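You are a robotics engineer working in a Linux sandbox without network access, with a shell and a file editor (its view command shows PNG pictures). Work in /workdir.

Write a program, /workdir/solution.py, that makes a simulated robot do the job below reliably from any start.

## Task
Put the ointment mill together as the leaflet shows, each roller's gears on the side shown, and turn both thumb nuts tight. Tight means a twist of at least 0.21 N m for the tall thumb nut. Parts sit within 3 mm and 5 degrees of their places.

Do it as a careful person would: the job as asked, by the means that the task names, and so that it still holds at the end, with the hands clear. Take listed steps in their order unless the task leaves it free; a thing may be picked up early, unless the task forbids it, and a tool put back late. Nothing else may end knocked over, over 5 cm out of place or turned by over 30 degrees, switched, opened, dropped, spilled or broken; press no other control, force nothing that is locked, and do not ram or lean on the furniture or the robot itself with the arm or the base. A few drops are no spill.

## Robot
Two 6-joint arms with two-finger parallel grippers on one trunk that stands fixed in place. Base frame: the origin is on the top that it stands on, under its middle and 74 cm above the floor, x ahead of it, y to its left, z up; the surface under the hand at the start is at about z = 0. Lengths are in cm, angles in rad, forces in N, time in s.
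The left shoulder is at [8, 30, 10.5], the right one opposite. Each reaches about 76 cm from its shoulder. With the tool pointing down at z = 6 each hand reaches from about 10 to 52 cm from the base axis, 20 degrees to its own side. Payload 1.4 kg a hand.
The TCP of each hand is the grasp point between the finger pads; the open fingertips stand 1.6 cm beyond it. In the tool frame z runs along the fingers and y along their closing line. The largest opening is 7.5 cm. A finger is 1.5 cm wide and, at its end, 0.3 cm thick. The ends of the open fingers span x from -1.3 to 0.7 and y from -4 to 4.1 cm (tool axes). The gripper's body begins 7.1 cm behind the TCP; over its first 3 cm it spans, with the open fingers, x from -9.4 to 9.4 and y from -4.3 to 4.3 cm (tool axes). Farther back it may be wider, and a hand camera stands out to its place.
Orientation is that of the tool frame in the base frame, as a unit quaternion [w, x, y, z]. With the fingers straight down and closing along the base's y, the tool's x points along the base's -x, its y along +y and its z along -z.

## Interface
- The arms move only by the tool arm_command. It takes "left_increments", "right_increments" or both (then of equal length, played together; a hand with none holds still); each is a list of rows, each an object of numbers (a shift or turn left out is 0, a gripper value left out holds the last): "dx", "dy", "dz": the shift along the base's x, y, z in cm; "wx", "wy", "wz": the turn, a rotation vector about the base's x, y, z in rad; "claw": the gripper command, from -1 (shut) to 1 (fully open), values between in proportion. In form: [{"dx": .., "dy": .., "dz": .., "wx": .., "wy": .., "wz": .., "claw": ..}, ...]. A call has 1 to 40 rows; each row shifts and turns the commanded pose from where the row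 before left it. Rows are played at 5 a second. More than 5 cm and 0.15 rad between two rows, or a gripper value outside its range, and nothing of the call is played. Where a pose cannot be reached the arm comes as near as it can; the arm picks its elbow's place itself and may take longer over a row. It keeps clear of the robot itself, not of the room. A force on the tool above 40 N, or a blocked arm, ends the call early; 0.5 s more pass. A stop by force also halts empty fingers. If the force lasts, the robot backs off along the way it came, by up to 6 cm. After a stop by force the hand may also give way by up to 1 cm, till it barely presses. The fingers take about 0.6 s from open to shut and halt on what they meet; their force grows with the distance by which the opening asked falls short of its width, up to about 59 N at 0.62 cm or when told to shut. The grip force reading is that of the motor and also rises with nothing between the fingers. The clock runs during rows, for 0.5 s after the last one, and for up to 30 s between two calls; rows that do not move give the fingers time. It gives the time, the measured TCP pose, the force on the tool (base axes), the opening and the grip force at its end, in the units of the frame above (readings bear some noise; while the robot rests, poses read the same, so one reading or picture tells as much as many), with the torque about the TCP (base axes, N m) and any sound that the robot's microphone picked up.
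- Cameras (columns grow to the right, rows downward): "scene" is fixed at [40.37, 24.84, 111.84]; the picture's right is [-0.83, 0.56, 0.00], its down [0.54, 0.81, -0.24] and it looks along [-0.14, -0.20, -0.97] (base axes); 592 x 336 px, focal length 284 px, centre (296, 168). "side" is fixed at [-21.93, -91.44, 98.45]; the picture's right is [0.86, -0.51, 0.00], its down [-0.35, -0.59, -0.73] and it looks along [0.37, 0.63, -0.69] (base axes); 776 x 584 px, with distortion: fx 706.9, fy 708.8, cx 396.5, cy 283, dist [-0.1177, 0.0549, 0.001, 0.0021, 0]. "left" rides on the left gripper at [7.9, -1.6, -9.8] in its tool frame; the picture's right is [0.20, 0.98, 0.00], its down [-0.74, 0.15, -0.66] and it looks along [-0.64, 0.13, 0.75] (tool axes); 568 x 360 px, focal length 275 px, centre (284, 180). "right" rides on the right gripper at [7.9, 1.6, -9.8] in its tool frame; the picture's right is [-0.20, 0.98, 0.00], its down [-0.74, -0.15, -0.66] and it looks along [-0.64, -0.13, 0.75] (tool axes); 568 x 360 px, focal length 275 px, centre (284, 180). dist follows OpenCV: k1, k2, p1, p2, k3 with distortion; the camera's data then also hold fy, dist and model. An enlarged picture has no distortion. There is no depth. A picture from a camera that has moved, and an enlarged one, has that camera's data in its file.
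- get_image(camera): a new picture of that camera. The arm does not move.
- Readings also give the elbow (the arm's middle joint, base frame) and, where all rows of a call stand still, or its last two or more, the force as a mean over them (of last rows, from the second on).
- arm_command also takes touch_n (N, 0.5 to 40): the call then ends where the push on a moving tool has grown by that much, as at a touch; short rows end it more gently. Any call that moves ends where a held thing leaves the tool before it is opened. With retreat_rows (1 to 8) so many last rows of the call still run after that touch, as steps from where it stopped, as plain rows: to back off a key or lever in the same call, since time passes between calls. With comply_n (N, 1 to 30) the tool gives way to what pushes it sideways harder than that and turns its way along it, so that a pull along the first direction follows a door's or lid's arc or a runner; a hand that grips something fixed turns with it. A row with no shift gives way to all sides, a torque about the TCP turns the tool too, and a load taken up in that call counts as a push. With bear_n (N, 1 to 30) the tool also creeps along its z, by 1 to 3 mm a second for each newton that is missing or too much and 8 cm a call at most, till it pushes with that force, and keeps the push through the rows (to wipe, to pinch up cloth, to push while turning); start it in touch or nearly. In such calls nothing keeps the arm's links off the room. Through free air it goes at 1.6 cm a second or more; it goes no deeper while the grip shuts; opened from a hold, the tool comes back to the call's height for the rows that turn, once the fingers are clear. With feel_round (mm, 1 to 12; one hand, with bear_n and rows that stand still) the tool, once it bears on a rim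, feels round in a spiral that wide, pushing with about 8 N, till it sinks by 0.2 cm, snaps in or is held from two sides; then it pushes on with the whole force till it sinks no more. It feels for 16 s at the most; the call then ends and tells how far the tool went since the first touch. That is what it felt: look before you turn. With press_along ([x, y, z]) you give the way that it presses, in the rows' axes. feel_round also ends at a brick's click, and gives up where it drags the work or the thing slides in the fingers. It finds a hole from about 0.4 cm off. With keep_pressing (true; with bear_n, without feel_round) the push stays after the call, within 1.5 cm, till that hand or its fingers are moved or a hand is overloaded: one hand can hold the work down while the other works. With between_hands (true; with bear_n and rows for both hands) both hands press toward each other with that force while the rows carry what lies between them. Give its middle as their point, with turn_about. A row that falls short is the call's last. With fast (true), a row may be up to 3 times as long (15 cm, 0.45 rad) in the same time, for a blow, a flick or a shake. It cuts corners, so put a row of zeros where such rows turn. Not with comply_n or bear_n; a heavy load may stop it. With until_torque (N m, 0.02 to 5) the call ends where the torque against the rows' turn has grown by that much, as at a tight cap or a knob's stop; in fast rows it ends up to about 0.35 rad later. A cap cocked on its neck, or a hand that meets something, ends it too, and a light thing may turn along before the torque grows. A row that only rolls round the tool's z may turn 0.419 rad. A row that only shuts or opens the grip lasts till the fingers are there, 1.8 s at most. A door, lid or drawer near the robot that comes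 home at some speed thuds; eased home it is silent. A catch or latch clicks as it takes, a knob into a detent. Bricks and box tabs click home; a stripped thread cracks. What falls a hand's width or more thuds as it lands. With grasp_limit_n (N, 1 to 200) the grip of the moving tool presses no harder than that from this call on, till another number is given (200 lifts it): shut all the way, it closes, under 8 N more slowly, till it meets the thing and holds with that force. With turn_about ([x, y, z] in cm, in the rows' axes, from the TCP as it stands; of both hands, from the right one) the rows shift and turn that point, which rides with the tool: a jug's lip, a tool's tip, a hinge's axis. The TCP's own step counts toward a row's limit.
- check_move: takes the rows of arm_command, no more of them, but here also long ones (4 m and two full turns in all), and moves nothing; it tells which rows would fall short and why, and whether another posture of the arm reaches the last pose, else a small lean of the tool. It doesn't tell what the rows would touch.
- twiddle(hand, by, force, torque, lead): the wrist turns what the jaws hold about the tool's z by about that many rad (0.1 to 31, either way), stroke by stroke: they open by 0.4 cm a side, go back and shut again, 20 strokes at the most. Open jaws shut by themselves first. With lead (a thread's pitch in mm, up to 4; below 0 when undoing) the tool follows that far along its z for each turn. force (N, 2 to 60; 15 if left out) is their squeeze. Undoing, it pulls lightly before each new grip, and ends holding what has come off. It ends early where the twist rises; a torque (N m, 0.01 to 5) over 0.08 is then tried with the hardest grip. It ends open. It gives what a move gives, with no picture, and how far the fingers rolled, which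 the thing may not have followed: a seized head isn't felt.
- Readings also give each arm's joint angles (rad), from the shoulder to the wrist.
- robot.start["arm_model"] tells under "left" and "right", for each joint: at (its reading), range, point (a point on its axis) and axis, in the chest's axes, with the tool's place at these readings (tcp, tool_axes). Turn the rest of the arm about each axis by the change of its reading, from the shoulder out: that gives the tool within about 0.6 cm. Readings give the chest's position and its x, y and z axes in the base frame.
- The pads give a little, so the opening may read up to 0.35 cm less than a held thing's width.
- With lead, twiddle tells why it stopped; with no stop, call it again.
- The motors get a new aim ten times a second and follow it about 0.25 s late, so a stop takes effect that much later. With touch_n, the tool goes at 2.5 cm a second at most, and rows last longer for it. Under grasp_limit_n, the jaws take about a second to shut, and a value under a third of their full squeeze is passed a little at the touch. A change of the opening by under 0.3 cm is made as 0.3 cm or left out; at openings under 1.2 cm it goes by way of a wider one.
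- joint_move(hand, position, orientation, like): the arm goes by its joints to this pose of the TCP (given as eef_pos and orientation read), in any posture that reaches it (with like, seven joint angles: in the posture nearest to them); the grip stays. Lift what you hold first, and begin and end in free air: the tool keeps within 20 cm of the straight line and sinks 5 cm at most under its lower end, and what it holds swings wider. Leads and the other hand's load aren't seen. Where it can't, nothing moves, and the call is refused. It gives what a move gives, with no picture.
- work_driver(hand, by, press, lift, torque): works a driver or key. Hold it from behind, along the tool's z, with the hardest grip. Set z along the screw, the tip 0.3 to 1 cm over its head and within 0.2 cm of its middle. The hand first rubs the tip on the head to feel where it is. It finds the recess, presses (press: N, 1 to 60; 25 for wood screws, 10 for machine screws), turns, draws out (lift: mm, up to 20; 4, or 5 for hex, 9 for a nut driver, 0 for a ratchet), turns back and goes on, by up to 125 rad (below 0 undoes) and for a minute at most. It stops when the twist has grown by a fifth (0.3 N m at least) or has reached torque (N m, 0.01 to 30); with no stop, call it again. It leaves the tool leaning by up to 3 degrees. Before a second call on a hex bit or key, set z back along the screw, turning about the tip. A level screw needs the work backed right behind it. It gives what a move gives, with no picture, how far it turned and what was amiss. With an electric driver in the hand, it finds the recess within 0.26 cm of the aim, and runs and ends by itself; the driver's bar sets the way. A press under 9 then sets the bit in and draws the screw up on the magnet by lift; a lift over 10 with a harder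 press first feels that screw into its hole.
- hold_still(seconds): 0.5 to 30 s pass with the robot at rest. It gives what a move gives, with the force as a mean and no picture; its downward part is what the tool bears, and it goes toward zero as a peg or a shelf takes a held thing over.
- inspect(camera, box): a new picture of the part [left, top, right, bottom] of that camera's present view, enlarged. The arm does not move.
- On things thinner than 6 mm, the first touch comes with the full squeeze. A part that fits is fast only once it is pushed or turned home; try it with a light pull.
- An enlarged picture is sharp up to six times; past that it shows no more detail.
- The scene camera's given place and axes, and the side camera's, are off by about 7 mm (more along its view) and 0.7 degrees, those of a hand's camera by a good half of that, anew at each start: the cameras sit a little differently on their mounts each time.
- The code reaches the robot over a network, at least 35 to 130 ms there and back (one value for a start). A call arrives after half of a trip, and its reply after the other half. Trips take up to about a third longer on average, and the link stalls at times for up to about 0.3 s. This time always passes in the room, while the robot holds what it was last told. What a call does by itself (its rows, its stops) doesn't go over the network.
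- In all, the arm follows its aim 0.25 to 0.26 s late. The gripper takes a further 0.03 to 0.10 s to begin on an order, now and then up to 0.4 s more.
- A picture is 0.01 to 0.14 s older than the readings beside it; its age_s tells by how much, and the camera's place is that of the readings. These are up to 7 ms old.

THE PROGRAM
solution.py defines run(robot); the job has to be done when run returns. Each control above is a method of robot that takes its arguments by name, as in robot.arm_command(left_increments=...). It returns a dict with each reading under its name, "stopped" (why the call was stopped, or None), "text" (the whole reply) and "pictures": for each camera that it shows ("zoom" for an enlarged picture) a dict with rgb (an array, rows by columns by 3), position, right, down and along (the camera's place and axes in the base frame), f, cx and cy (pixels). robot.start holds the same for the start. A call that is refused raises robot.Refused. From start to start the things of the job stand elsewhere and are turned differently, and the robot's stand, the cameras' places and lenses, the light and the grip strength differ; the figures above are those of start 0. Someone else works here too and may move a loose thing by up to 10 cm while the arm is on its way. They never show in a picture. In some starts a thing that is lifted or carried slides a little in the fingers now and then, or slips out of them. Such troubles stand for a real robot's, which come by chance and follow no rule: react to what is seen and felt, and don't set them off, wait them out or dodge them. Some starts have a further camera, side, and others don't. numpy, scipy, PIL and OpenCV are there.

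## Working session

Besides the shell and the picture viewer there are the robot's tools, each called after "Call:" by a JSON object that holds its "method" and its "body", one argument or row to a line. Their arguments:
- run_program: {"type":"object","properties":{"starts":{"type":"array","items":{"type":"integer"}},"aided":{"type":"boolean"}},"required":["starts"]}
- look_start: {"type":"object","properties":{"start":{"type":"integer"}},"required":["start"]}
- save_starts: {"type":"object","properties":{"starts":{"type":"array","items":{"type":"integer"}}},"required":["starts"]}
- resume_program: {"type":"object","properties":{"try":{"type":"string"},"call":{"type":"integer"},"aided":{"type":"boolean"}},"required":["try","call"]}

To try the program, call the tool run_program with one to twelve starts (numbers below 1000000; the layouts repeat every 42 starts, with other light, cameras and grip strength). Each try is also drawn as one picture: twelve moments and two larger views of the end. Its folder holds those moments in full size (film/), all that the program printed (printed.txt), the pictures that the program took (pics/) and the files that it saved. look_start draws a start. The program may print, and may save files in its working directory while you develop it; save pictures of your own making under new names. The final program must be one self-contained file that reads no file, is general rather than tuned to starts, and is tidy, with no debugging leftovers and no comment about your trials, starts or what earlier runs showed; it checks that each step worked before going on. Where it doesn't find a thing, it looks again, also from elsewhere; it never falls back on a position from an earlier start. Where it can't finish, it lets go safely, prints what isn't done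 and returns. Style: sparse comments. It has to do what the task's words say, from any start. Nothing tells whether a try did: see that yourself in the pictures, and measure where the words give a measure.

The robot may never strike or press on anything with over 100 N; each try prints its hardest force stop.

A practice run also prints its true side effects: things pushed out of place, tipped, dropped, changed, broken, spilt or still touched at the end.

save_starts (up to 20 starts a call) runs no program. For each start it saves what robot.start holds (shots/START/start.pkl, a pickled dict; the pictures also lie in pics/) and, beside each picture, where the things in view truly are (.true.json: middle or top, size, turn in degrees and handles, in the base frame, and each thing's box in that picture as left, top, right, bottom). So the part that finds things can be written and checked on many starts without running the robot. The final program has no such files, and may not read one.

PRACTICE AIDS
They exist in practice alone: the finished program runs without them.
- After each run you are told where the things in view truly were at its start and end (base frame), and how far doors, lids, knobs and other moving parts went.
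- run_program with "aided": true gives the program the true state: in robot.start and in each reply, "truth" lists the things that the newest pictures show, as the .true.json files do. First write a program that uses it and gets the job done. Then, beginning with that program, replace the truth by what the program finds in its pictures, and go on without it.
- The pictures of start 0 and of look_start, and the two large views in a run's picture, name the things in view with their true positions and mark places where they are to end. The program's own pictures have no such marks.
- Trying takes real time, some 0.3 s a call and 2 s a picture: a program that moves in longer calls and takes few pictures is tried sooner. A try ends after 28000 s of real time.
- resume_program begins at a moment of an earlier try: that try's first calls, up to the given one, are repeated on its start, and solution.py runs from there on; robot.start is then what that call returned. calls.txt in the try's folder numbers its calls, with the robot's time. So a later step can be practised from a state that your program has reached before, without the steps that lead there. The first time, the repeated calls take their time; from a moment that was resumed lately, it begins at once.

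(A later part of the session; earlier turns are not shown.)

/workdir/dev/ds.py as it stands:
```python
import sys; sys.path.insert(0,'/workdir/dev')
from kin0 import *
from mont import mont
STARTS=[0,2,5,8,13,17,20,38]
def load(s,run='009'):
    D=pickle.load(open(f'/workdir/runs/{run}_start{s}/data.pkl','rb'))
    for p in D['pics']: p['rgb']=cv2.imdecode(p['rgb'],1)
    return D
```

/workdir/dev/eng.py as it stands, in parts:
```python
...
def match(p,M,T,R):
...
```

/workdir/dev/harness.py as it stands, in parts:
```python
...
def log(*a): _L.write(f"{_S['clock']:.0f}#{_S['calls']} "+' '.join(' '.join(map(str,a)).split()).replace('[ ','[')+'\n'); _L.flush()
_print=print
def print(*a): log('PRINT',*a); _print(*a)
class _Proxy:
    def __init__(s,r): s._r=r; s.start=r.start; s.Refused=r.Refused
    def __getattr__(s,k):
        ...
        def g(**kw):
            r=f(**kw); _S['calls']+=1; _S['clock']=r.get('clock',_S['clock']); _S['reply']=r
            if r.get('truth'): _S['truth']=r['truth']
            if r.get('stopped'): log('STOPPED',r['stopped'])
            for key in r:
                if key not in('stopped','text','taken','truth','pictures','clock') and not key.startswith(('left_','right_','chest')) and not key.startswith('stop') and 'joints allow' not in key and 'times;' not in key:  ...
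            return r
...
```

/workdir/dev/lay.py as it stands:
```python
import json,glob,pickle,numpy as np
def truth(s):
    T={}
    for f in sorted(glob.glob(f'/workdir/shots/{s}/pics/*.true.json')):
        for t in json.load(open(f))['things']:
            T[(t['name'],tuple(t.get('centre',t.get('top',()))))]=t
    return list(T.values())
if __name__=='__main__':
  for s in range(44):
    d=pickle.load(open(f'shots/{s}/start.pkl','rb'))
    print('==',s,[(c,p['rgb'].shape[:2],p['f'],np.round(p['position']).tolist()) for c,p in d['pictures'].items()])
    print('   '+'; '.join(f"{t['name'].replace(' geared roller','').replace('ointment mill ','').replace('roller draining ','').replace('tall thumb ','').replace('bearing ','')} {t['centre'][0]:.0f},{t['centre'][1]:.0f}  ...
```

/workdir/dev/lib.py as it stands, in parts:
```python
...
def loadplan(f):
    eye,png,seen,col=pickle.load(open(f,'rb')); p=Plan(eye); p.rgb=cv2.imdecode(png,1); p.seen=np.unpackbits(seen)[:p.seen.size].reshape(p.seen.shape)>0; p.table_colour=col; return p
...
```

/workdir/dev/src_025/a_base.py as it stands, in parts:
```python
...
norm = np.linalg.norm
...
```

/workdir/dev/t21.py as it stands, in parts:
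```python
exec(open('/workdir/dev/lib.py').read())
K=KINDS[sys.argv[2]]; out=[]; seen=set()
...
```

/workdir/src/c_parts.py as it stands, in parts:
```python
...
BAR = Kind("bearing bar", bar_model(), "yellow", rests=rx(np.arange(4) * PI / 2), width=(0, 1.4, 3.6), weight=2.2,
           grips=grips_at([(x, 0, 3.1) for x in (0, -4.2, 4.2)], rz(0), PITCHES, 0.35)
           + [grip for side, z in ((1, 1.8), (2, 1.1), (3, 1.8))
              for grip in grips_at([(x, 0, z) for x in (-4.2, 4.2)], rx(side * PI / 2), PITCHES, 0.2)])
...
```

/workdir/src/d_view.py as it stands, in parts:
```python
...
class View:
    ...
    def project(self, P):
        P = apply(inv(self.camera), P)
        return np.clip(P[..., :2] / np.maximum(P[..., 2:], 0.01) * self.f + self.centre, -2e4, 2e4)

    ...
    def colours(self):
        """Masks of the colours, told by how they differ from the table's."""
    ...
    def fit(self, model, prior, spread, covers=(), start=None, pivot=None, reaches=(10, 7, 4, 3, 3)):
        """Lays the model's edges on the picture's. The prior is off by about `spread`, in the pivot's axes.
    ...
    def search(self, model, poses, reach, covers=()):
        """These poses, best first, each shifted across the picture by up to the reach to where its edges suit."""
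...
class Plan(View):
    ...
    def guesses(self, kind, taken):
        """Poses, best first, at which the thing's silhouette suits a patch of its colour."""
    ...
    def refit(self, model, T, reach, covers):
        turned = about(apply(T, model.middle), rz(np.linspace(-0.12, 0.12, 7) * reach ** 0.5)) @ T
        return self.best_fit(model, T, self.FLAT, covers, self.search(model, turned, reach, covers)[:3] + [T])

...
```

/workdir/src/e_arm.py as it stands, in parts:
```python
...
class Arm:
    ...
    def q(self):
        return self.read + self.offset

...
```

View /workdir/runs/027_start152/film.png

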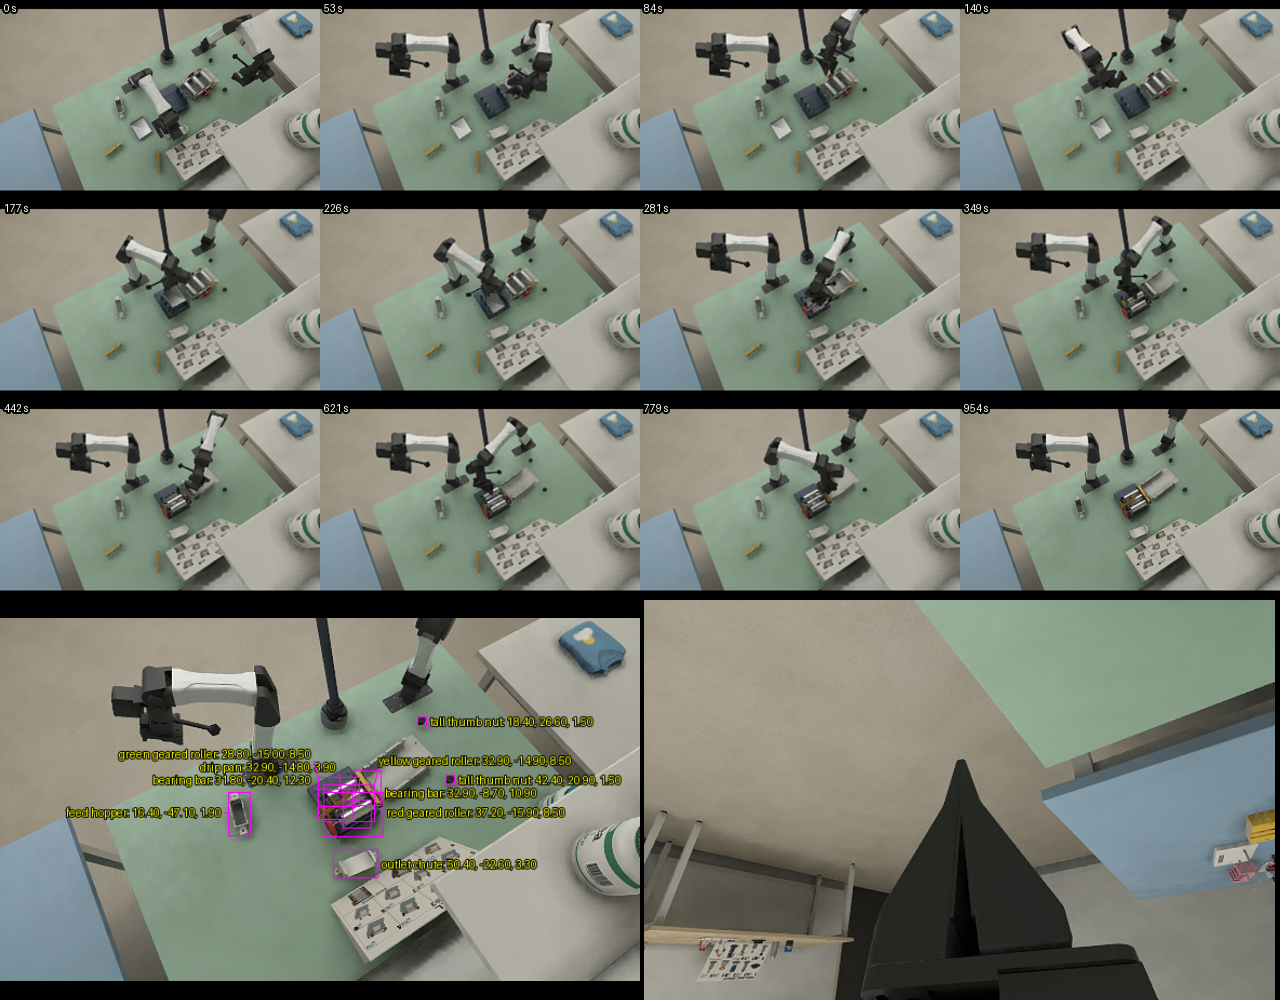

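```bash
cd /workdir; cat > dev/a8.py <<'E'
import glob,re,sys
for d in sorted(glob.glob('/workdir/runs/'+sys.argv[1])):
    try: L=open(d+'/log.txt').read().splitlines()
    except: continue
    mv=None; tc=None; n=0; out=[]; tw=False
    for l in L:
        m=re.match(r'(\d+)#\d+ (.*)',l)
        if not m: continue
        t=int(m[1]); s=m[2]
        if s.startswith('MOVE'): mv=s.split()[1][:3]+s.split()[2][:3]; tw=False
        if s.startswith('TWIST'): tw=True
        if s.startswith('claw (0,)'): tc=t; n+=not tw
        if ('left the tool' in s and 'STOPPED' in s or 'slipped from' in s) and not tw: out.append(f'{mv} pick{n} +{t-tc}s '+(re.search(r'row \d+',s) or [''])[0])
    if out: print(d[14:],n,out)
E
python3 dev/a8.py '0*'; ls -d runs/0{1,2}* | wc -l
```

```text
021_start1 9 ['thunut pick9 +414s row 21', 'thunut pick9 +456s row 14', 'thunut pick9 +499s row 7', 'thunut pick9 +572s row 8', 'thunut pick9 +798s row 8']
021_start38 9 ['thunut pick9 +349s row 14']
021_start6 8 ['thunut pick8 +382s row 20', 'thunut pick8 +574s row 16', 'thunut pick8 +670s row 21', 'thunut pick8 +837s row 21', 'thunut pick8 +1047s row 15', 'thunut pick8 +1195s row 15']
023_start46 10 ['hoprig pick7 +7s row 6', 'hoprig pick8 +3s row 9']
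025_start135 15 ['hoprig pick8 +2s row 9']
027_start147 23 ['beabar pick7 +2s row 8', 'beabar pick9 +17s row 16']
027_start152 7 ['beabar pick7 +10s row 20']
027_start153 15 ['hoprig pick9 +3s row 9']
87
```

```bash
cd /workdir; W=135 ./lg 27 147 "CHECKPOINT 4" "grips|FRAMEFIT|fit v|follow|trim|dip|jiggle|identify|route" | sed 's/mine-true.*//' | head -62; grep -c . runs/027_start147/log.txt
```

```text
473#243 CHECKPOINT 4 cpu 89
473#243 MOVE bearing bar right grip [-0.4 0. 4.2] [0.34 0. -0.94] from [53.6 -17.8 -0. ] tilt 0 to [18.1 -5.2 0. ] 1.0 put_down
498#248 claw (np.float64(5.0),) 5.03 [-0.11 -0.01 -0.15]
515#257 claw (0,) 1.36 [-0.02 -0. -0.01]
518#260 load [23.8 -33.51 4.02] TRUE [24.1 -33.3 6.4] yaw -37 tilt 0 
527#263 load [-12.02 -20.03 4.46] TRUE [-11.9 -20. 6.2] yaw -75 tilt 1 
531#265 claw (np.float64(3.4),) 3.37 [-0.01 0.01 0.01]
535#268 MOVE bearing bar left grip [-0.2 0. 4.2] [0.17 0. -0.98] from [18.4 -4.9 0. ] tilt 0 to [32.3 21.4 9.1] 1.0 fit_in
560#274 claw (np.float64(5.0),) 5.03 [0.04 0.01 0.01]
583#285 claw (0,) 1.38 [0.05 -0.15 0.03]
585#286 STOPPED stopped in row 8 (left hand): the held thing left the tool; the commanded pose is now the measured one
586#287 TROUBLE the left arm stopped: stopped in row 8 (left hand): the held thing left the tool; the commanded pose is now the measure
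587#288 claw (1.5,) 1.5 [0.02 0.01 -0. ]
657#314 MOVE bearing bar right grip [4.2 -1.3 1.8] [-0. 1. -0.] from [18.6 -4.2 0.7] tilt 90 to [32.3 21.4 9.1] 1.0 hold_out
674#316 claw (np.float64(7.2),) 7.16 [-0.02 -0.01 0.01]
693#326 claw (0,) 3.6 [-0.01 0. -0. ]
696#329 load [-11.75 -19.81 5.15] TRUE [-11.1 -21.5 5. ] yaw -129 tilt 90 
705#332 load [-3.49 -18.77 24.47] TRUE [-3. -17.6 25.6] yaw 45 tilt 45 
705#332 MOVE bearing bar left grip [-4.6 -0. 4.2] [0.34 0. -0.94] from [26.7 -3.7 24.5] tilt 45 to [32.3 21.4 9.1] 1.0 fit_in
715#334 claw (np.float64(5.0),) 5.0 [0.02 0.01 -0.01]
716#336 MOVE bearing bar left grip [-3.8 0. 4.2] [-0.34 -0. -0.94] from [26.7 -3.3 24.9] tilt 45 to [21.2 35.7 0. ] 1.0 put_down
724#338 claw (np.float64(5.0),) 5.0 [-0. 0.01 -0. ]
745#355 claw (0,) 0.0 [-0.13 -0.12 0.18]
746#356 claw (np.float64(3.4),) 3.38 [0.77 0.65 -0.46]
749#357 TROUBLE the fingers missed the bearing bar
762#360 STOPPED stopped in row 16 (right hand): the held thing left the tool; the commanded pose is now the measured one
763#361 TROUBLE the right arm stopped: stopped in row 16 (right hand): the held thing left the tool; the commanded pose is now the meas
764#362 claw (1.5,) 1.5 [-0.01 0. 0. ]
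832#388 MOVE bearing bar right grip [4.4 -1.3 1.8] [-0.17 0.98 -0. ] from [24. -1.5 0.7] tilt 90 to [32.3 21.4 9.1] 1.0 hold_out
847#390 claw (np.float64(6.4),) 6.39 [-0.01 0.02 0.01]
865#400 claw (0,) 3.6 [-0. -0.01 0. ]
869#403 load [-6.4 -17.08 4.97] TRUE [-4.5 -16. 4.9] yaw -123 tilt 90 
875#406 load [-7.76 -20.7 27.67] TRUE [-7.4 -19.4 28.6] yaw 28 tilt 47 
875#406 MOVE bearing bar left grip [-4.8 0. 4.1] [0.5 0. -0.87] from [22.4 -5.7 27.7] tilt 47 to [32.3 21.4 9.1] 1.0 fit_in
886#408 claw (np.float64(5.0),) 5.0 [-0.02 -0.01 -0. ]
887#410 MOVE bearing bar left grip [-3.6 -0. 4.1] [-0.5 0. -0.87] from [22.3 -5.2 28.1] tilt 47 to [20.7 38.3 0. ] 1.0 put_down
898#412 claw (np.float64(5.0),) 5.0 [-0.03 -0.01 0.01]
920#429 claw (0,) 0.0 [-0.27 -0.1 0.24]
921#430 claw (np.float64(3.4),) 3.38 [0.72 0.37 -0.33]
924#431 TROUBLE the fingers missed the bearing bar
941#437 load [-10.78 -18.15 5.31] TRUE [-9.1 -19.3 5.2] yaw 98 tilt 90 
946#439 claw (np.float64(5.6),) 5.59 [0.16 0.3 -0. ]
1017#467 MOVE bearing bar right grip [-3.8 -1.2 1.8] [-0.34 0.94 0. ] from [19.3 -2.9 0.7] tilt 90 to [32.3 21.4 9.1] 1.0 hold_out
1035#469 claw (np.float64(7.2),) 7.21 [-0.07 0.01 0.01]
1056#480 claw (0,) 3.6 [0. 0. 0.]
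1060#483 load [-10.85 -18.41 4.88] TRUE [-9.2 -19.5 4.8] yaw -127 tilt 90 
1068#486 load [-6.27 -14.83 27.84] TRUE [-6.5 -13.6 28.9] yaw 57 tilt 39 
1068#486 MOVE bearing bar left grip [3.8 -0. 4.2] [0.34 0. -0.94] from [23.8 0.2 27.8] tilt 39 to [32.3 21.4 9.1] 1.0 fit_in
1079#488 claw (np.float64(5.0),) 5.0 [-0.02 -0.02 -0. ]
1080#490 MOVE bearing bar left grip [4.4 0. 4.2] [-0.17 0. -0.98] from [23.7 0.4 28. ] tilt 39 to [20.9 40. 0. ] 1.0 put_down
1088#492 claw (np.float64(5.0),) 5.0 [0.01 0.01 0.01]
1105#505 claw (0,) 0.0 [-0.09 -0.12 0.17]
1106#506 claw (np.float64(3.4),) 3.38 [0.48 0.82 -0.65]
1109#507 TROUBLE the fingers missed the bearing bar
1128#513 load [-9.9 -19.64 5.21] TRUE [-10.1 -21.2 5.1] yaw 16 tilt 90 
1132#515 claw (np.float64(5.6),) 5.59 [0.01 0. 0.01]
1203#543 MOVE bearing bar right grip [-4. -1.3 1.8] [-0.17 0.98 -0. ] from [20.3 -3.9 0.7] tilt 90 to [32.3 21.4 9.1] 1.0 hold_out
1219#545 claw (np.float64(7.2),) 7.21 [0.03 -0.03 -0.01]
1233#550 MOVE bearing bar right grip [4. -1.3 1.8] [0.17 0.98 -0. ] from [19.4 -9. 0.7] tilt 90 to [32.3 21.4 9.1] 1.0 hold_out
1240#552 claw (np.float64(7.2),) 7.21 [0. 0. 0.]
1241#554 MOVE bearing bar right grip [4.2 -1.3 1.8] [0. 1. -0.] from [23.4 -10. 0.6] tilt 89 to [32.3 21.4 9.1] 1.0 hold_out
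1258#556 claw (np.float64(7.2),) 7.21 [0. 0. 0.]
1545
```

```bash
cd /workdir; W=135 ./lg 27 147 "^875#406 MOVE" "grips|FRAMEFIT|identify|route" | sed 's/mine-true.*//' | head -24; cat dev/mont.py | head -5
```

```text
875#406 MOVE bearing bar left grip [-4.8 0. 4.1] [0.5 0. -0.87] from [22.4 -5.7 27.7] tilt 47 to [32.3 21.4 9.1] 1.0 fit_in
885#407 follow l 37 [22.2 3.9 32.2] err [0.17 0.03 -0.02] [1 4 -6 4 7 -3] w 3.4
886#408 claw (np.float64(5.0),) 5.0 [-0.02 -0.01 -0. ]
887#410 fit v98 bearing bar q75 n129 p51 [-0.19 0.52 0.39] [-10 -9 15]
887#410 fit v98 bearing bar q75 n129 p51 [-0.19 0.52 0.39] [-10 -9 15]
887#410 MOVE bearing bar left grip [-3.6 -0. 4.1] [-0.5 0. -0.87] from [22.3 -5.2 28.1] tilt 47 to [20.7 38.3 0. ] 1.0 put_down
897#411 follow l 13 [27.4 -1.2 35.1] err [-0.05 0.08 0.04] [2 -1 -1 3 -5 -10] w 5.0
898#412 claw (np.float64(5.0),) 5.0 [-0.03 -0.01 0.01]
900#414 fit v99 bearing bar q70 n25 p73 [0.61 -0.78 0.07] [-1 -1 -11]
900#414 fit v99 bearing bar q67 n25 p71 [0.62 -0.79 0.06] [0 -1 -6]
902#415 follow l 4 [27.3 -3.5 33.9] err [-0.2 0.14 0.06] [0 -9 8 -1 -1 -1] w 5.0
903#417 fit v100 bearing bar q77 n30 p65 [-0.46 0.62 -0.16] [-2 2 0]
903#417 fit v100 bearing bar q66 n39 p64 [-0.08 0.16 -0.07] [-1 0 -3]
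907#418 follow l 4 [26.8 -5.1 32.5] err [0.07 0.43 0.48] [12 -7 -9 13 -12 -6] w 5.0
908#420 fit v101 bearing bar q70 n48 p54 [-1.06 0.12 -0.6 ] [1 -4 -7]
908#420 fit v101 bearing bar q70 n48 p54 [-1.08 0.18 -0.57] [1 -3 -9]
919#428 trim {} [1.21 0.39 1.15] -> [0.74 0.2 0.28] 8
920#429 claw (0,) 0.0 [-0.27 -0.1 0.24]
921#430 claw (np.float64(3.4),) 3.38 [0.72 0.37 -0.33]
924#431 follow l 7 [28. -1.4 35.1] err [0.19 0.14 0.11] [5 0 -6 3 3 -4] w 3.4
924#431 TROUBLE the fingers missed the bearing bar
933#433 follow l 38 [-4. 51.8 24.8] err [0.18 -0.12 0.17] [-5 -5 -4 7 1 2] w 3.4
940#435 follow r 14 [17.9 -7.7 6.7] err [0.01 0.05 0.09] [3 -1 -2 1 -2 5] w 3.6
941#437 fit v102 bearing bar q80 n156 p79 [0.01 0.01 -0.01] [-2 3 0]
import sys,cv2,numpy as np
def mont(ims,cols,out='/workdir/dev/m.png',scale=1.0):
    H=max(i.shape[0] for i in ims);W=max(i.shape[1] for i in ims)
    rows=-(-len(ims)//cols); M=np.zeros((rows*H,cols*W,3),np.uint8)
    for k,i in enumerate(ims): M[k//cols*H:k//cols*H+i.shape[0],k%cols*W:k%cols*W+i.shape[1]]=i
```

```bash
cd /workdir; python3 dev/mont.py 2 0.7 0 runs/027_start147/v{098,099,100,101}.jpg
```

```text
(no output)
```

View /workdir/dev/m.png

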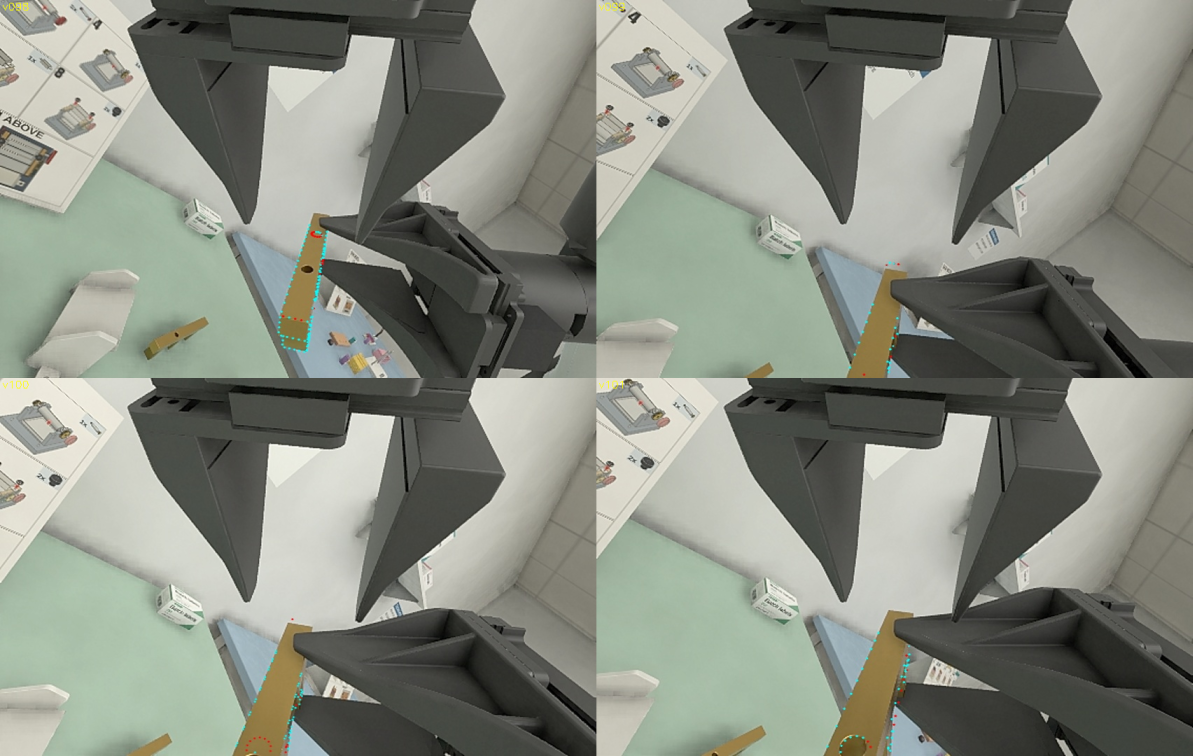

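```bash
cd /workdir; f(){ sed 's/mine-true.*//; s/err.*] w/w/' | awk '/fit v/{k=$3; if(k==p){l=$0;next}; if(l)print l; l=$0;p=k;next}{if(l)print l; l="";p="";print}'; }; W=110 ./lg 27 147 "^1258#556" "grips|FRAMEFIT|route|trim|follow|claw \(np" | f | head -24; echo; W=110 ./lg 27 146 "^15[2-9][0-9]#" "grips|FRAMEFIT|route" | f | head -26
```

```text
1260#558 fit v126 bearing bar q87 n130 p70 [0.15 -0.03 0.18] [3 3 31]
1272#561 fit v127 bearing bar q85 n101 p73 [-0.06 -0.02 0.02] [-1 2 1]
1276#564 fit v128 bearing bar q82 n102 p84 [-0.04 0.02 -0.01] [0 -2 -4]
1279#565 claw (0,) 3.6 [-0.01 0.01 -0. ]
1282#568 fit v129 bearing bar q83 n89 p73 [-0.04 0.02 -0.08] [5 8 9]
1282#568 load [-6.8 -24.94 5.26] TRUE [-6.9 -26.8 5.1] yaw -119 tilt 90 
1294#572 fit v130 bearing bar q82 n89 p78 [-0.01 0.01 -0.03] [-12 -3 -2]
1294#572 load [-4.01 -17.16 23.91] TRUE [-3.7 -15.9 25.4] yaw 77 tilt 43 
1294#572 MOVE bearing bar left grip [-0.6 0. 4.1] [0.5 -0. -0.87] from [26.1 -2.1 23.9] tilt 44 to [32.3 21.4 
1307#577 fit v131 bearing bar q80 n82 p59 [-3.84 0.99 0.6 ] [-3 -2 -4]
1307#577 MOVE bearing bar left grip [-0.7 0. 4. ] [0.64 -0. -0.77] from [22.3 -1.1 24.5] tilt 44 to [32.3 21.4
1314#581 fit v132 bearing bar q76 n135 p49 [3.91 -0.83 0.22] [0 -1 3]
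1314#581 MOVE bearing bar left grip [0.2 0. 4.2] [-0.17 -0. -0.98] from [26.2 -1.9 24.7] tilt 44 to [20.7 35.8
1324#585 fit v133 bearing bar q68 n90 p53 [-0.08 0.09 -0.1 ] [-2 -1 -6]
1328#588 fit v134 bearing bar q77 n102 p53 [0.04 -0.25 -0.18] [-6 2 -3]
1332#591 fit v135 bearing bar q80 n127 p51 [0.03 0.14 0.07] [-3 -6 12]
1335#592 claw (0,) 1.36 [0.02 0.1 -0.08]
1340#596 fit v136 bearing bar q81 n98 p58 [-0.01 -0.03 0.01] [-7 8 2]
1340#596 load [-3.81 -16.96 24.42] TRUE [-3.6 -15.8 25.3] yaw 77 tilt 43 
1357#601 fit v137 bearing bar q81 n98 p58 [0.01 -0. -0.01] [-4 2 -1]
1357#601 load [-8.88 20.8 4.5 ] TRUE [-8.5 20.8 6.3] yaw 33 tilt 1 
1365#606 fit v138 bearing bar q86 n115 p68 [0.05 -0.01 -0.1 ] [11 -23 4]
1365#606 MOVE bearing bar left grip [-0.4 0. 4.2] [0.34 0. -0.94] from [20.8 35.8 -0.1] tilt 1 to [32.3 21.4 9
1378#610 fit v139 bearing bar q45 n138 p68 [-2.79 1.29 -0.04] [-3 4 -77]

1520#766 fit v176 thumb nut q87 n56 p91 [-0.02 0.01 0.01] [-4 2 1]
1520#766 load [4.83 -6.51 13.88] TRUE [4.5 -7.2 14.7] yaw -28 tilt 1 
1529#767 jiggle [0.02 0.7 ] [-0.01 -0.04 -0.04] [0 0 0 12 2 -4]
1530#769 fit v177 thumb nut q82 n56 p92 [-0.01 0. 0.01] [-4 3 1]
1530#769 load [4.8 -6.54 13.85] TRUE [4.5 -7.2 14.7] yaw -29 tilt 0 
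1539#770 jiggle [0.02 1.1 ] [-0.02 0.04 -0.01] [-1 0 0 20 9 1]
1540#772 fit v178 thumb nut q82 n56 p91 [-0.01 0.01 0.01] [2 3 1]
1540#772 load [4.76 -6.46 13.85] TRUE [4.5 -7.2 14.7] yaw -29 tilt 0 
1542#773 KEY heard thud
1542#773 claw (np.float64(5.15),) 5.18 [-0.01 -0.02 0. ]
1545#774 follow l 7 [34.6 3.8 22.7] w 5.18
1546#776 fit v179 thumb nut q37 n69 p1 [0.23 -0.17 0.04] [-2 -11 -2]
1546#776 CHECK thumb nut True looks 1 TRUE [4.6 6.2 14.6] yaw 6 tilt 0 
1550#777 follow l 10 [33.7 5. 21.7] w 5.18
1551#778 claw (5.15,) 5.18 [0. -0.01 0. ]
1552#780 fit v180 frame q0 n2 [0. -0. 0.] [0 0 0]
1555#781 follow l 6 [34.8 4. 18. ] w 5.18
1558#782 follow l 11 [34.6 3.2 17.3] w 5.18
1559#784 fit v181 thumb nut q41 n74 p1 [-0.04 -0.06 0.11] [0 0 0]
1566#789 trim {} [0.06 -0.21 0.43] -> [-0.01 0.01 0.06] 5
1567#790 claw (0,) 0.0 [0. -0.01 0.01]
1567#790 TROUBLE the fingers missed the thumb nut
1568#791 claw (1.5,) 1.5 [0. 0. 0.]
1570#792 follow l 4 [33.8 3.2 19.8] w 1.5
1581#794 follow l 42 [-4.3 52.8 25. ] w 1.5
1582#799 identify v182 3s missing [] frame[0.1 -0.1]-1 leaflet[0.2 -0.2]-1 rack[0.4 -0.2]-0 drip pan[-4.5 22.5
```

```bash
cd /workdir; python3 dev/mont.py 2 0.7 0 runs/027_start146/v{174,178}.jpg runs/027_start147/v{139,131}.jpg; grep -E "fit v17[0-8] frame" runs/027_start146/log.txt | cut -c1-90; cat > dev/a9.py <<'E'
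import glob,re,sys,collections
C=collections.defaultdict(list)
for d in sorted(glob.glob('/workdir/runs/'+sys.argv[1])):
    cur=None
    for l in open(d+'/log.txt'):
        if ' MOVE ' in l: w=l.split(); cur=[]; C[w[2][:3]].append((d[-3:],cur))
        if 'CHECK ' in l: cur=None
        m=re.search(r'fit v\d+ frame q(\d+) n(\d+)',l)
        if m and cur is not None: cur.append(int(m[1])>45 and int(m[2])>50)
for k,v in C.items(): v=[(d,c) for d,c in v if c]; print(k,len(v),[f'{d}:{sum(c)}/{len(c)}' for d,c in v if sum(c)<.6*len(c)])
E
python3 dev/a9.py '02[57]*'; cat src/b_geom.py | sed -n '/^class Solid/,$p' | head -90
```

```text
1478#748 fit v170 frame q47 n25 [-0.07 0.09 -0.05] [-1 1 1]
1482#751 fit v171 frame q58 n20 [0.39 0.44 -0.07] [1 0 0]
1485#754 fit v172 frame q69 n20 [0.42 0.43 -0.12] [3 -1 -3]
1496#757 fit v173 frame q58 n24 [-0.1 0.09 -0.07] [0 0 0]
1506#760 fit v174 frame q55 n22 [-0.02 0.11 -0.08] [0 0 -1]
1516#763 fit v175 frame q49 n19 [0.11 0.18 -0.06] [-1 1 -1]
1520#766 fit v176 frame q53 n19 [0.09 0.09 -0.01] [-1 1 0]
1530#769 fit v177 frame q55 n18 [0.11 0.05 -0.02] [-1 1 0]
1540#772 fit v178 frame q49 n20 [0.13 0.15 0.01] [0 0 1]
dri 24 []
red 24 []
yel 24 []
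gre 23 []
bea 46 []
hop 24 ['134:3/6', '153:3/6', '156:5/10']
thu 44 ['126:0/11', '127:0/10', '129:0/9', '132:0/6', '133:0/34', '135:0/12', '141:1/22', '142:0/7', '144:0/6', '145:0/9', '146:0/13', '147:1/5', '147:0/9', '148:0/9', '149:0/8', '150:0/10', '151:3/6', '151:0/7', '153:0/8', '154:0/14', '155:0/7', '156:0/18']
chu 20 ['146:2/5', '147:2/6', '149:3/6', '154:16/37', '156:4/7']
class Solid:
    """The convex hull of some points. The edges of a smooth one show only on its outline."""

    def __init__(self, corners, bevel=0.03, smooth=False):
        self.corners = np.array(corners, float)
        hull = ConvexHull(self.corners)
        self.planes = np.unique(hull.equations.round(6), axis=0)
        self.edges = []
        for i, others in enumerate(hull.neighbors):
            for j in others[others > i]:
                n1, n2 = hull.equations[[i, j], :3]
                if n1 @ n2 < 0.9999:
                    crease = n1 @ n2 < 0.8 and not smooth
                    self.edges.append((*self.corners[np.intersect1d(*hull.simplices[[i, j]])], n1, n2, bevel, crease))


def prism(polygon, axis, lo, hi, **options):
    """A polygon drawn out along an axis; its coordinates are the two axes that follow."""
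    return Solid([np.roll((w, u, v), axis) for u, v in polygon for w in (lo, hi)], **options)


def box(x, y, z, **options):
    return Solid(list(itertools.product(x, y, z)), **options)


def circle(centre, radius, n):
    a = np.arange(n) * 2 * PI / n
    return np.c_[np.cos(a), np.sin(a)] * radius * (1 + 2.5 / n ** 2) + centre


def drum(centre, radius, axis, lo, hi, **options):
    return prism(circle(centre, radius, 12 if radius < 0.8 else 28), axis, lo, hi, **options)


def rim(centre, radius, z):
    """The edges round the mouth of an upright hole."""
    ring = np.c_[circle(centre, radius, 14), np.full(14, z)]
    return [(a, b, EZ, EZ, 0.0, True) for a, b in zip(ring, np.roll(ring, -1, 0))]


class Model:
    """A union of solids, with points strewn along its edges."""

    def __init__(self, solids, extra=(), step=0.3):
        self.solids = solids
        planes = np.vstack([s.planes for s in solids]).astype(np.float32)
        self.normals, self.offsets = planes[:, :3].T.copy(), planes[:, 3]
        self.first = np.cumsum([0] + [len(s.planes) for s in solids[:-1]])
        self.corners = np.vstack([s.corners for s in solids])
        self.lo, self.hi = self.corners.min(0), self.corners.max(0)
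        self.middle, self.radius = (self.lo + self.hi) / 2, norm(self.hi - self.lo) / 2
        rows = []
        for a, b, n1, n2, *style in [edge for s in solids for edge in s.edges] + list(extra):
            length = norm(b - a)
            n = max(1, round(length / step / max(1.0, (length / 3) ** 0.5)))
            rows += [np.r_[a + (b - a) * (i + 0.5) / n, (b - a) / length, n1, n2, style] for i in range(n)]
        rows = np.array(rows)
        p, n1, n2 = rows[:, :3], rows[:, 6:9], rows[:, 9:12]
        dot = (n1 * n2).sum(1, keepdims=True)
        (under1, over1), (under2, over2) = ([self.depth(p + 0.04 * unit(a - dot * b) + lift * b) > 0
                                             for lift in (-0.004, 0.004)] for a, b in ((n1, n2), (n2, n1)))
        drawn_on = dot[:, 0] > 0.9999
        keep = drawn_on | ~((under1 & ~over1) | (under2 & ~over2) | (under1 & under2))
        self.p, self.t, self.n1, self.n2, self.bevel, crease = np.split(rows[keep], (3, 6, 9, 12, 13), axis=1)
        self.crease = crease[:, 0] > 0

    def depth(self, P):
        """How far points lie inside; outside it is below 0 by at most the distance."""
        return -np.maximum.reduceat(np.float32(P) @ self.normals + self.offsets, self.first, axis=1).min(1)

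    def distance(self, P, reach):
        """How far points are from it; beyond the reach, from its bounding box."""
        d = norm(np.maximum(np.maximum(self.lo - P, P - self.hi), 0), axis=1)
        near = np.flatnonzero(d < reach)
        for i in np.array_split(near, 1 + len(near) // 4000):
            d[i] = np.maximum(np.where(d[i] > 0, d[i], -np.inf), -self.depth(P[i]))
        return d

    def skin(self):
        grid = np.stack(np.meshgrid(*(np.arange(a + 0.1, b, 1.5) for a, b in zip(self.lo, self.hi))), -1).reshape(-1, 3)
        P = np.vstack([self.corners, self.p, grid[abs(self.depth(grid) - 0.5) < 0.5]])
        return P[np.unique((P / 0.7).round(), axis=0, return_index=True)[1]]

    def surface(self):
        faces = np.vstack([s.corners[ConvexHull(s.corners).simplices] for s in self.solids])
        areas = norm(np.cross(faces[:, 1] - faces[:, 0], faces[:, 2] - faces[:, 0]), axis=1)
        return (rng.choice(faces, 800, p=areas / areas.sum()) * rng.dirichlet((1, 1, 1), 800)[..., None]).sum(1)
```

View /workdir/dev/m.png

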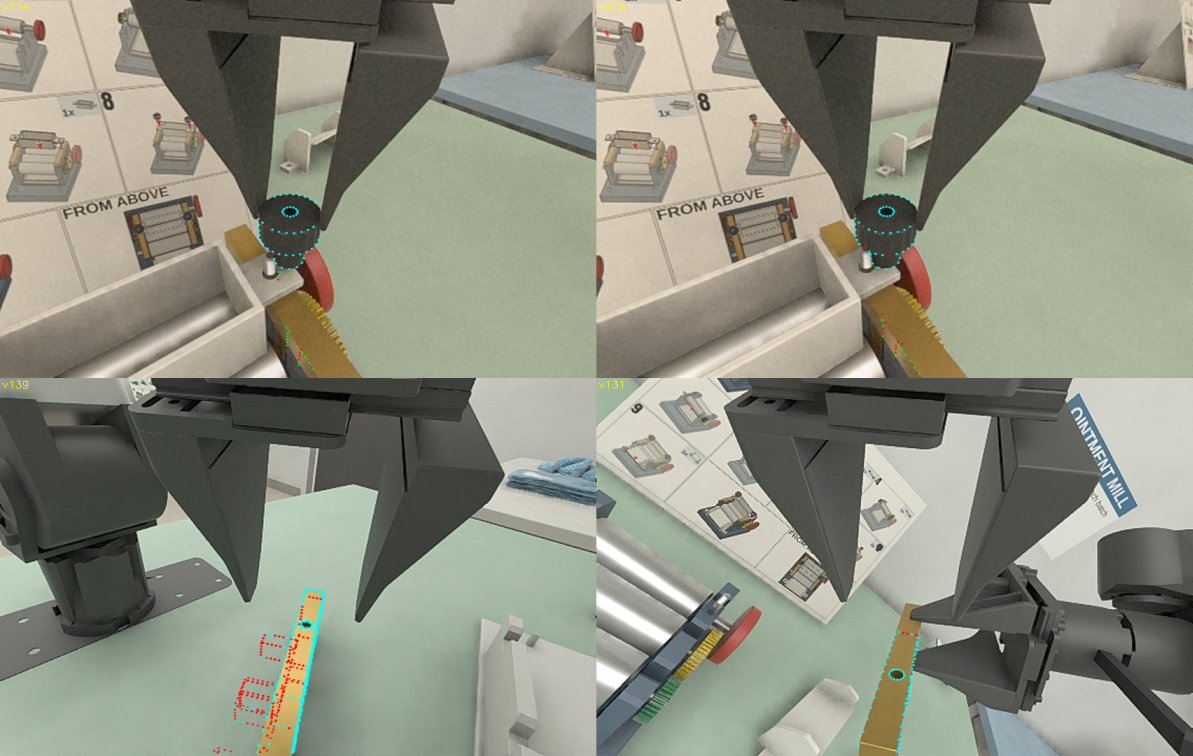

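```bash
cd /workdir; f(){ sed 's/mine-true.*//; s/err.*] w/w/' | awk '/fit v/{k=$3; if(k==p){next}; p=k;print;next}{p="";print}'; }; W=110 ./lg 27 147 "^1378#610" "grips|FRAMEFIT|route|trim|follow|claw \(np" | f | head -24; sed -n '/def outline/,$p' src/b_geom.py; grep -n "def hides" -A12 src/b_geom.py | head -0
```

```text
1378#610 fit v139 bearing bar q86 n123 p90 [-0.45 0.24 -0.09] [-11 26 -4]
1389#613 fit v140 bearing bar q79 n135 p60 [0.14 -0.17 0.26] [2 3 2]
1393#616 fit v141 bearing bar q82 n155 p55 [0. -0.08 0.02] [1 2 -1]
1401#621 claw (0,) 1.36 [0. 0. 0.01]
1404#624 fit v142 bearing bar q83 n96 p61 [-0.01 0.05 0.02] [-1 -3 -1]
1404#624 load [-9.33 20.75 4.6 ] TRUE [-8.8 20.7 6.3] yaw 33 tilt 0 
1413#627 fit v143 frame q84 n176 [-0.1 0.03 0.17] [-1 3 0]
1413#627 load [2.7 6.13 14.18] TRUE [2.6 6.1 16.1] yaw -90 tilt 0 
1417#630 fit v144 frame q83 n194 [0.05 0.1 0.03] [-3 -1 0]
1417#630 load [2.38 6.21 12.72] TRUE [2.3 6.2 14.6] yaw -90 tilt 1 
1420#631 dip 1.57 [0.41 -0.22 -1.72]
1421#633 fit v145 frame q83 n160 [-0.04 -0.09 -0.06] [-5 -4 -5]
1421#633 load [2.51 6.2 11.05] TRUE [2.5 6.2 12.9] yaw -90 tilt 3 
1424#636 fit v146 frame q85 n161 [-0. 0.04 0.03] [6 -3 2]
1424#636 load [2.59 6.16 9.09] TRUE [2.5 6.2 11. ] yaw -90 tilt 1 
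1430#640 fit v147 frame q85 n200 [0.01 -0.05 -0.01] [-2 5 0]
1430#640 CHECK bearing bar True looks 1 TRUE [2.6 6.2 10.9] yaw -90 tilt 0 
1432#641 CHECKPOINT 5 cpu 362
1432#641 TROUBLE no bearing bar is to be seen
1433#642 claw (4.92,) 4.91 [0.02 0.04 -0.01]
1444#653 identify v148 6s missing ['bearing bar'] frame[-0.5 0.1]1 leaflet[-0.1 -0.2]0 rack[-0.4 -0.2]-1 drip 
1462#659 identify v149 8s missing ['bearing bar'] frame[-0.5 0.1]1 leaflet[-0.1 -0.2]0 rack[-0.4 -0.2]-1 drip 
1482#664 identify v150 6s missing ['bearing bar'] frame[-0.5 0.1]1 leaflet[-0.1 -0.2]0 rack[-0.4 -0.2]-1 drip 
1496#667 identify v151 10s missing ['bearing bar'] frame[-0.5 0.1]1 leaflet[-0.1 -0.2]0 rack[-0.4 -0.2]-1 drip
    def outline(self, eye, every=1):
        """Points and directions of the edges that show from the eye."""
        view = eye - self.p
        f1, f2 = (view * self.n1).sum(1) > 0, (view * self.n2).sum(1) > 0
        i = np.flatnonzero((f1 != f2) | (f1 & self.crease))[::every]
        i = i[~self.hides(eye, self.p[i])]
        n1, n2, t = self.n1[i], self.n2[i], self.t[i]
        across = unit(np.cross(t, view[i]))
        sign = np.where((across * (n1 + n2)).sum(1, keepdims=True) < 0, -1, 1)
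        out = np.where((f1 != f2)[i, None], across * sign, unit(n1 + n2))
        return self.p[i] + self.bevel[i] * (out - (n1 + n2) / (1 + (n1 * n2).sum(1, keepdims=True))), t * sign
```

```bash
cd /workdir; grep identify runs/027_start147/log.txt | awk '{print $3,$6,$7}' | tr '\n' ' ' | cut -c1-700; python3 - <<'E'
exec(open('/workdir/dev/lib.py').read())
ims=[]
for n in ('003','151'):
    plan=loadplan(f'/workdir/runs/027_start147/plan{n}.pkl'); u,v=plan.project(np.array([[35,-23,0.]]))[0].astype(int)
    s=np.s_[v-80:v+80,max(0,u-80):u+80]
    ims+=[plan.rgb[s][...,::-1],np.uint8(plan.colours['yellow'][s]*255)[...,None].repeat(3,2)]
    print(plan.table_colour,plan.eye)
    for s,T in [g for g in plan.guesses(BAR,plan.seen&False) if norm(g[1][:2,3]-(35,-23))<5][:5]:
        print(round(s,2),T[:3,3],T[2,2].round(2),round(plan.fit(BAR.model,T,plan.FLAT).share,2),round(plan.refit(BAR.model,T,1,()).share,2))
cv2.imwrite('/workdir/dev/m.png',cv2.resize(np.hstack(ims),None,fx=1.8,fy=1.8))
E
```

```text
v1 [] frame[-0.8 v2 [] frame[-0.8 v76 ['bearing bar'] v77 ['bearing bar'] v78 ['bearing bar'] v79 ['bearing bar'] v89 ['bearing bar'] v90 ['bearing bar'] v91 ['bearing bar'] v92 ['bearing bar'] v104 ['bearing bar'] v105 ['bearing bar'] v106 ['bearing bar'] v107 ['bearing bar'] v119 ['bearing bar'] v120 ['bearing bar'] v121 ['bearing bar'] v122 ['bearing bar'] v148 ['bearing bar'] v149 ['bearing bar'] v150 ['bearing bar'] v151 ['bearing bar'] v152 ['bearing bar'] v153 ['bearing bar'] v154 ['bearing bar'] v155 ['bearing bar'] v156 ['bearing bar'] v157 ['bearing bar'] v158 ['bearing bar'] v159 ['bearing bar'] v160 ['bearing bar'] v161 ['bearing bar'] v162 ['bearing bar'] v163 ['bearing bar'] v1Traceback (most recent call last):
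  File "<stdin>", line 4, in <module>
  File "<string>", line 15, in loadplan
FileNotFoundError: [Errno 2] No such file or directory: '/workdir/runs/027_start147/plan003.pkl'
```

View /workdir/dev/m.png

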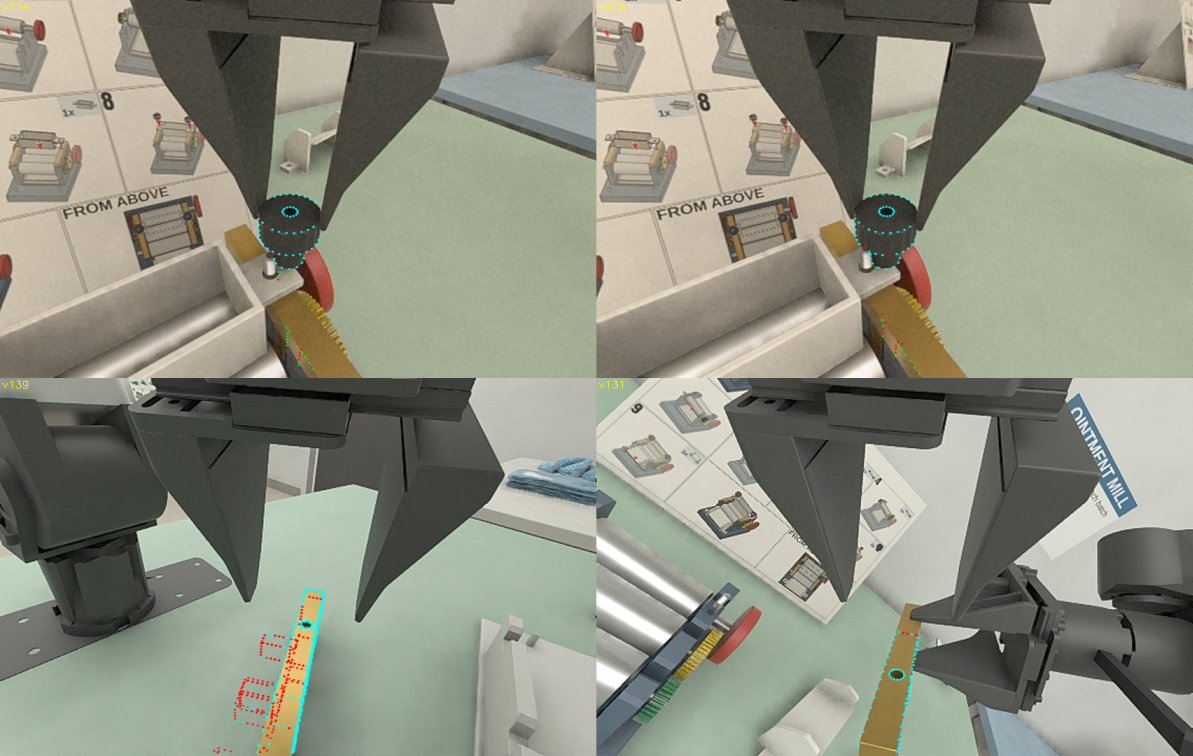

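```bash
cd /workdir; python3 - <<'E'
exec(open('/workdir/dev/lib.py').read())
ims=[]
for n in ('002','151'):
    plan=loadplan(f'/workdir/runs/027_start147/plan{n}.pkl'); u,v=plan.project(np.array([[35,-23,0.]]))[0].astype(int)
    s=np.s_[v-80:v+80,max(0,u-80):u+80]
    ims+=[cv2.imread(f'/workdir/runs/027_start147/v{n}.jpg')[s],np.uint8(plan.colours['yellow'][s]*255)[...,None].repeat(3,2)]
    print(plan.table_colour,plan.eye)
    for s,T in [g for g in plan.guesses(BAR,plan.seen&False) if norm(g[1][:2,3]-(35,-23))<5][:5]:
        print(round(s,2),T[:3,3],T[2,2].round(2),round(plan.fit(BAR.model,T,plan.FLAT).share,2),round(plan.refit(BAR.model,T,1,()).share,2))
cv2.imwrite('/workdir/dev/m.png',cv2.resize(np.hstack(ims),None,fx=1.8,fy=1.8))
E
```

```text
[116. 136. 114.] [ 24.56  54.97 147.78]
0.43 [ 34.29 -21.5    0.  ] 1.0 0.72 0.72
0.43 [ 34.29 -21.5    0.  ] 1.0 0.63 0.66
0.36 [ 34.53 -22.7    3.6 ] -1.0 0.6 0.6
0.36 [ 34.53 -22.7    3.6 ] -1.0 0.6 0.6
-0.1 [ 37.23 -21.63   0.71] 0.0 0.52 0.52
[118. 139. 116.] [ 24.89  53.92 147.78]
0.42 [ 34.63 -22.56   0.  ] 1.0 0.66 0.66
0.42 [ 34.63 -22.56   0.  ] 1.0 0.59 0.6
0.34 [ 34.87 -23.75   3.6 ] -1.0 0.59 0.6
0.34 [ 34.87 -23.75   3.6 ] -1.0 0.59 0.6
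-0.11 [ 37.57 -22.68   0.71] 0.0 0.55 0.59
```

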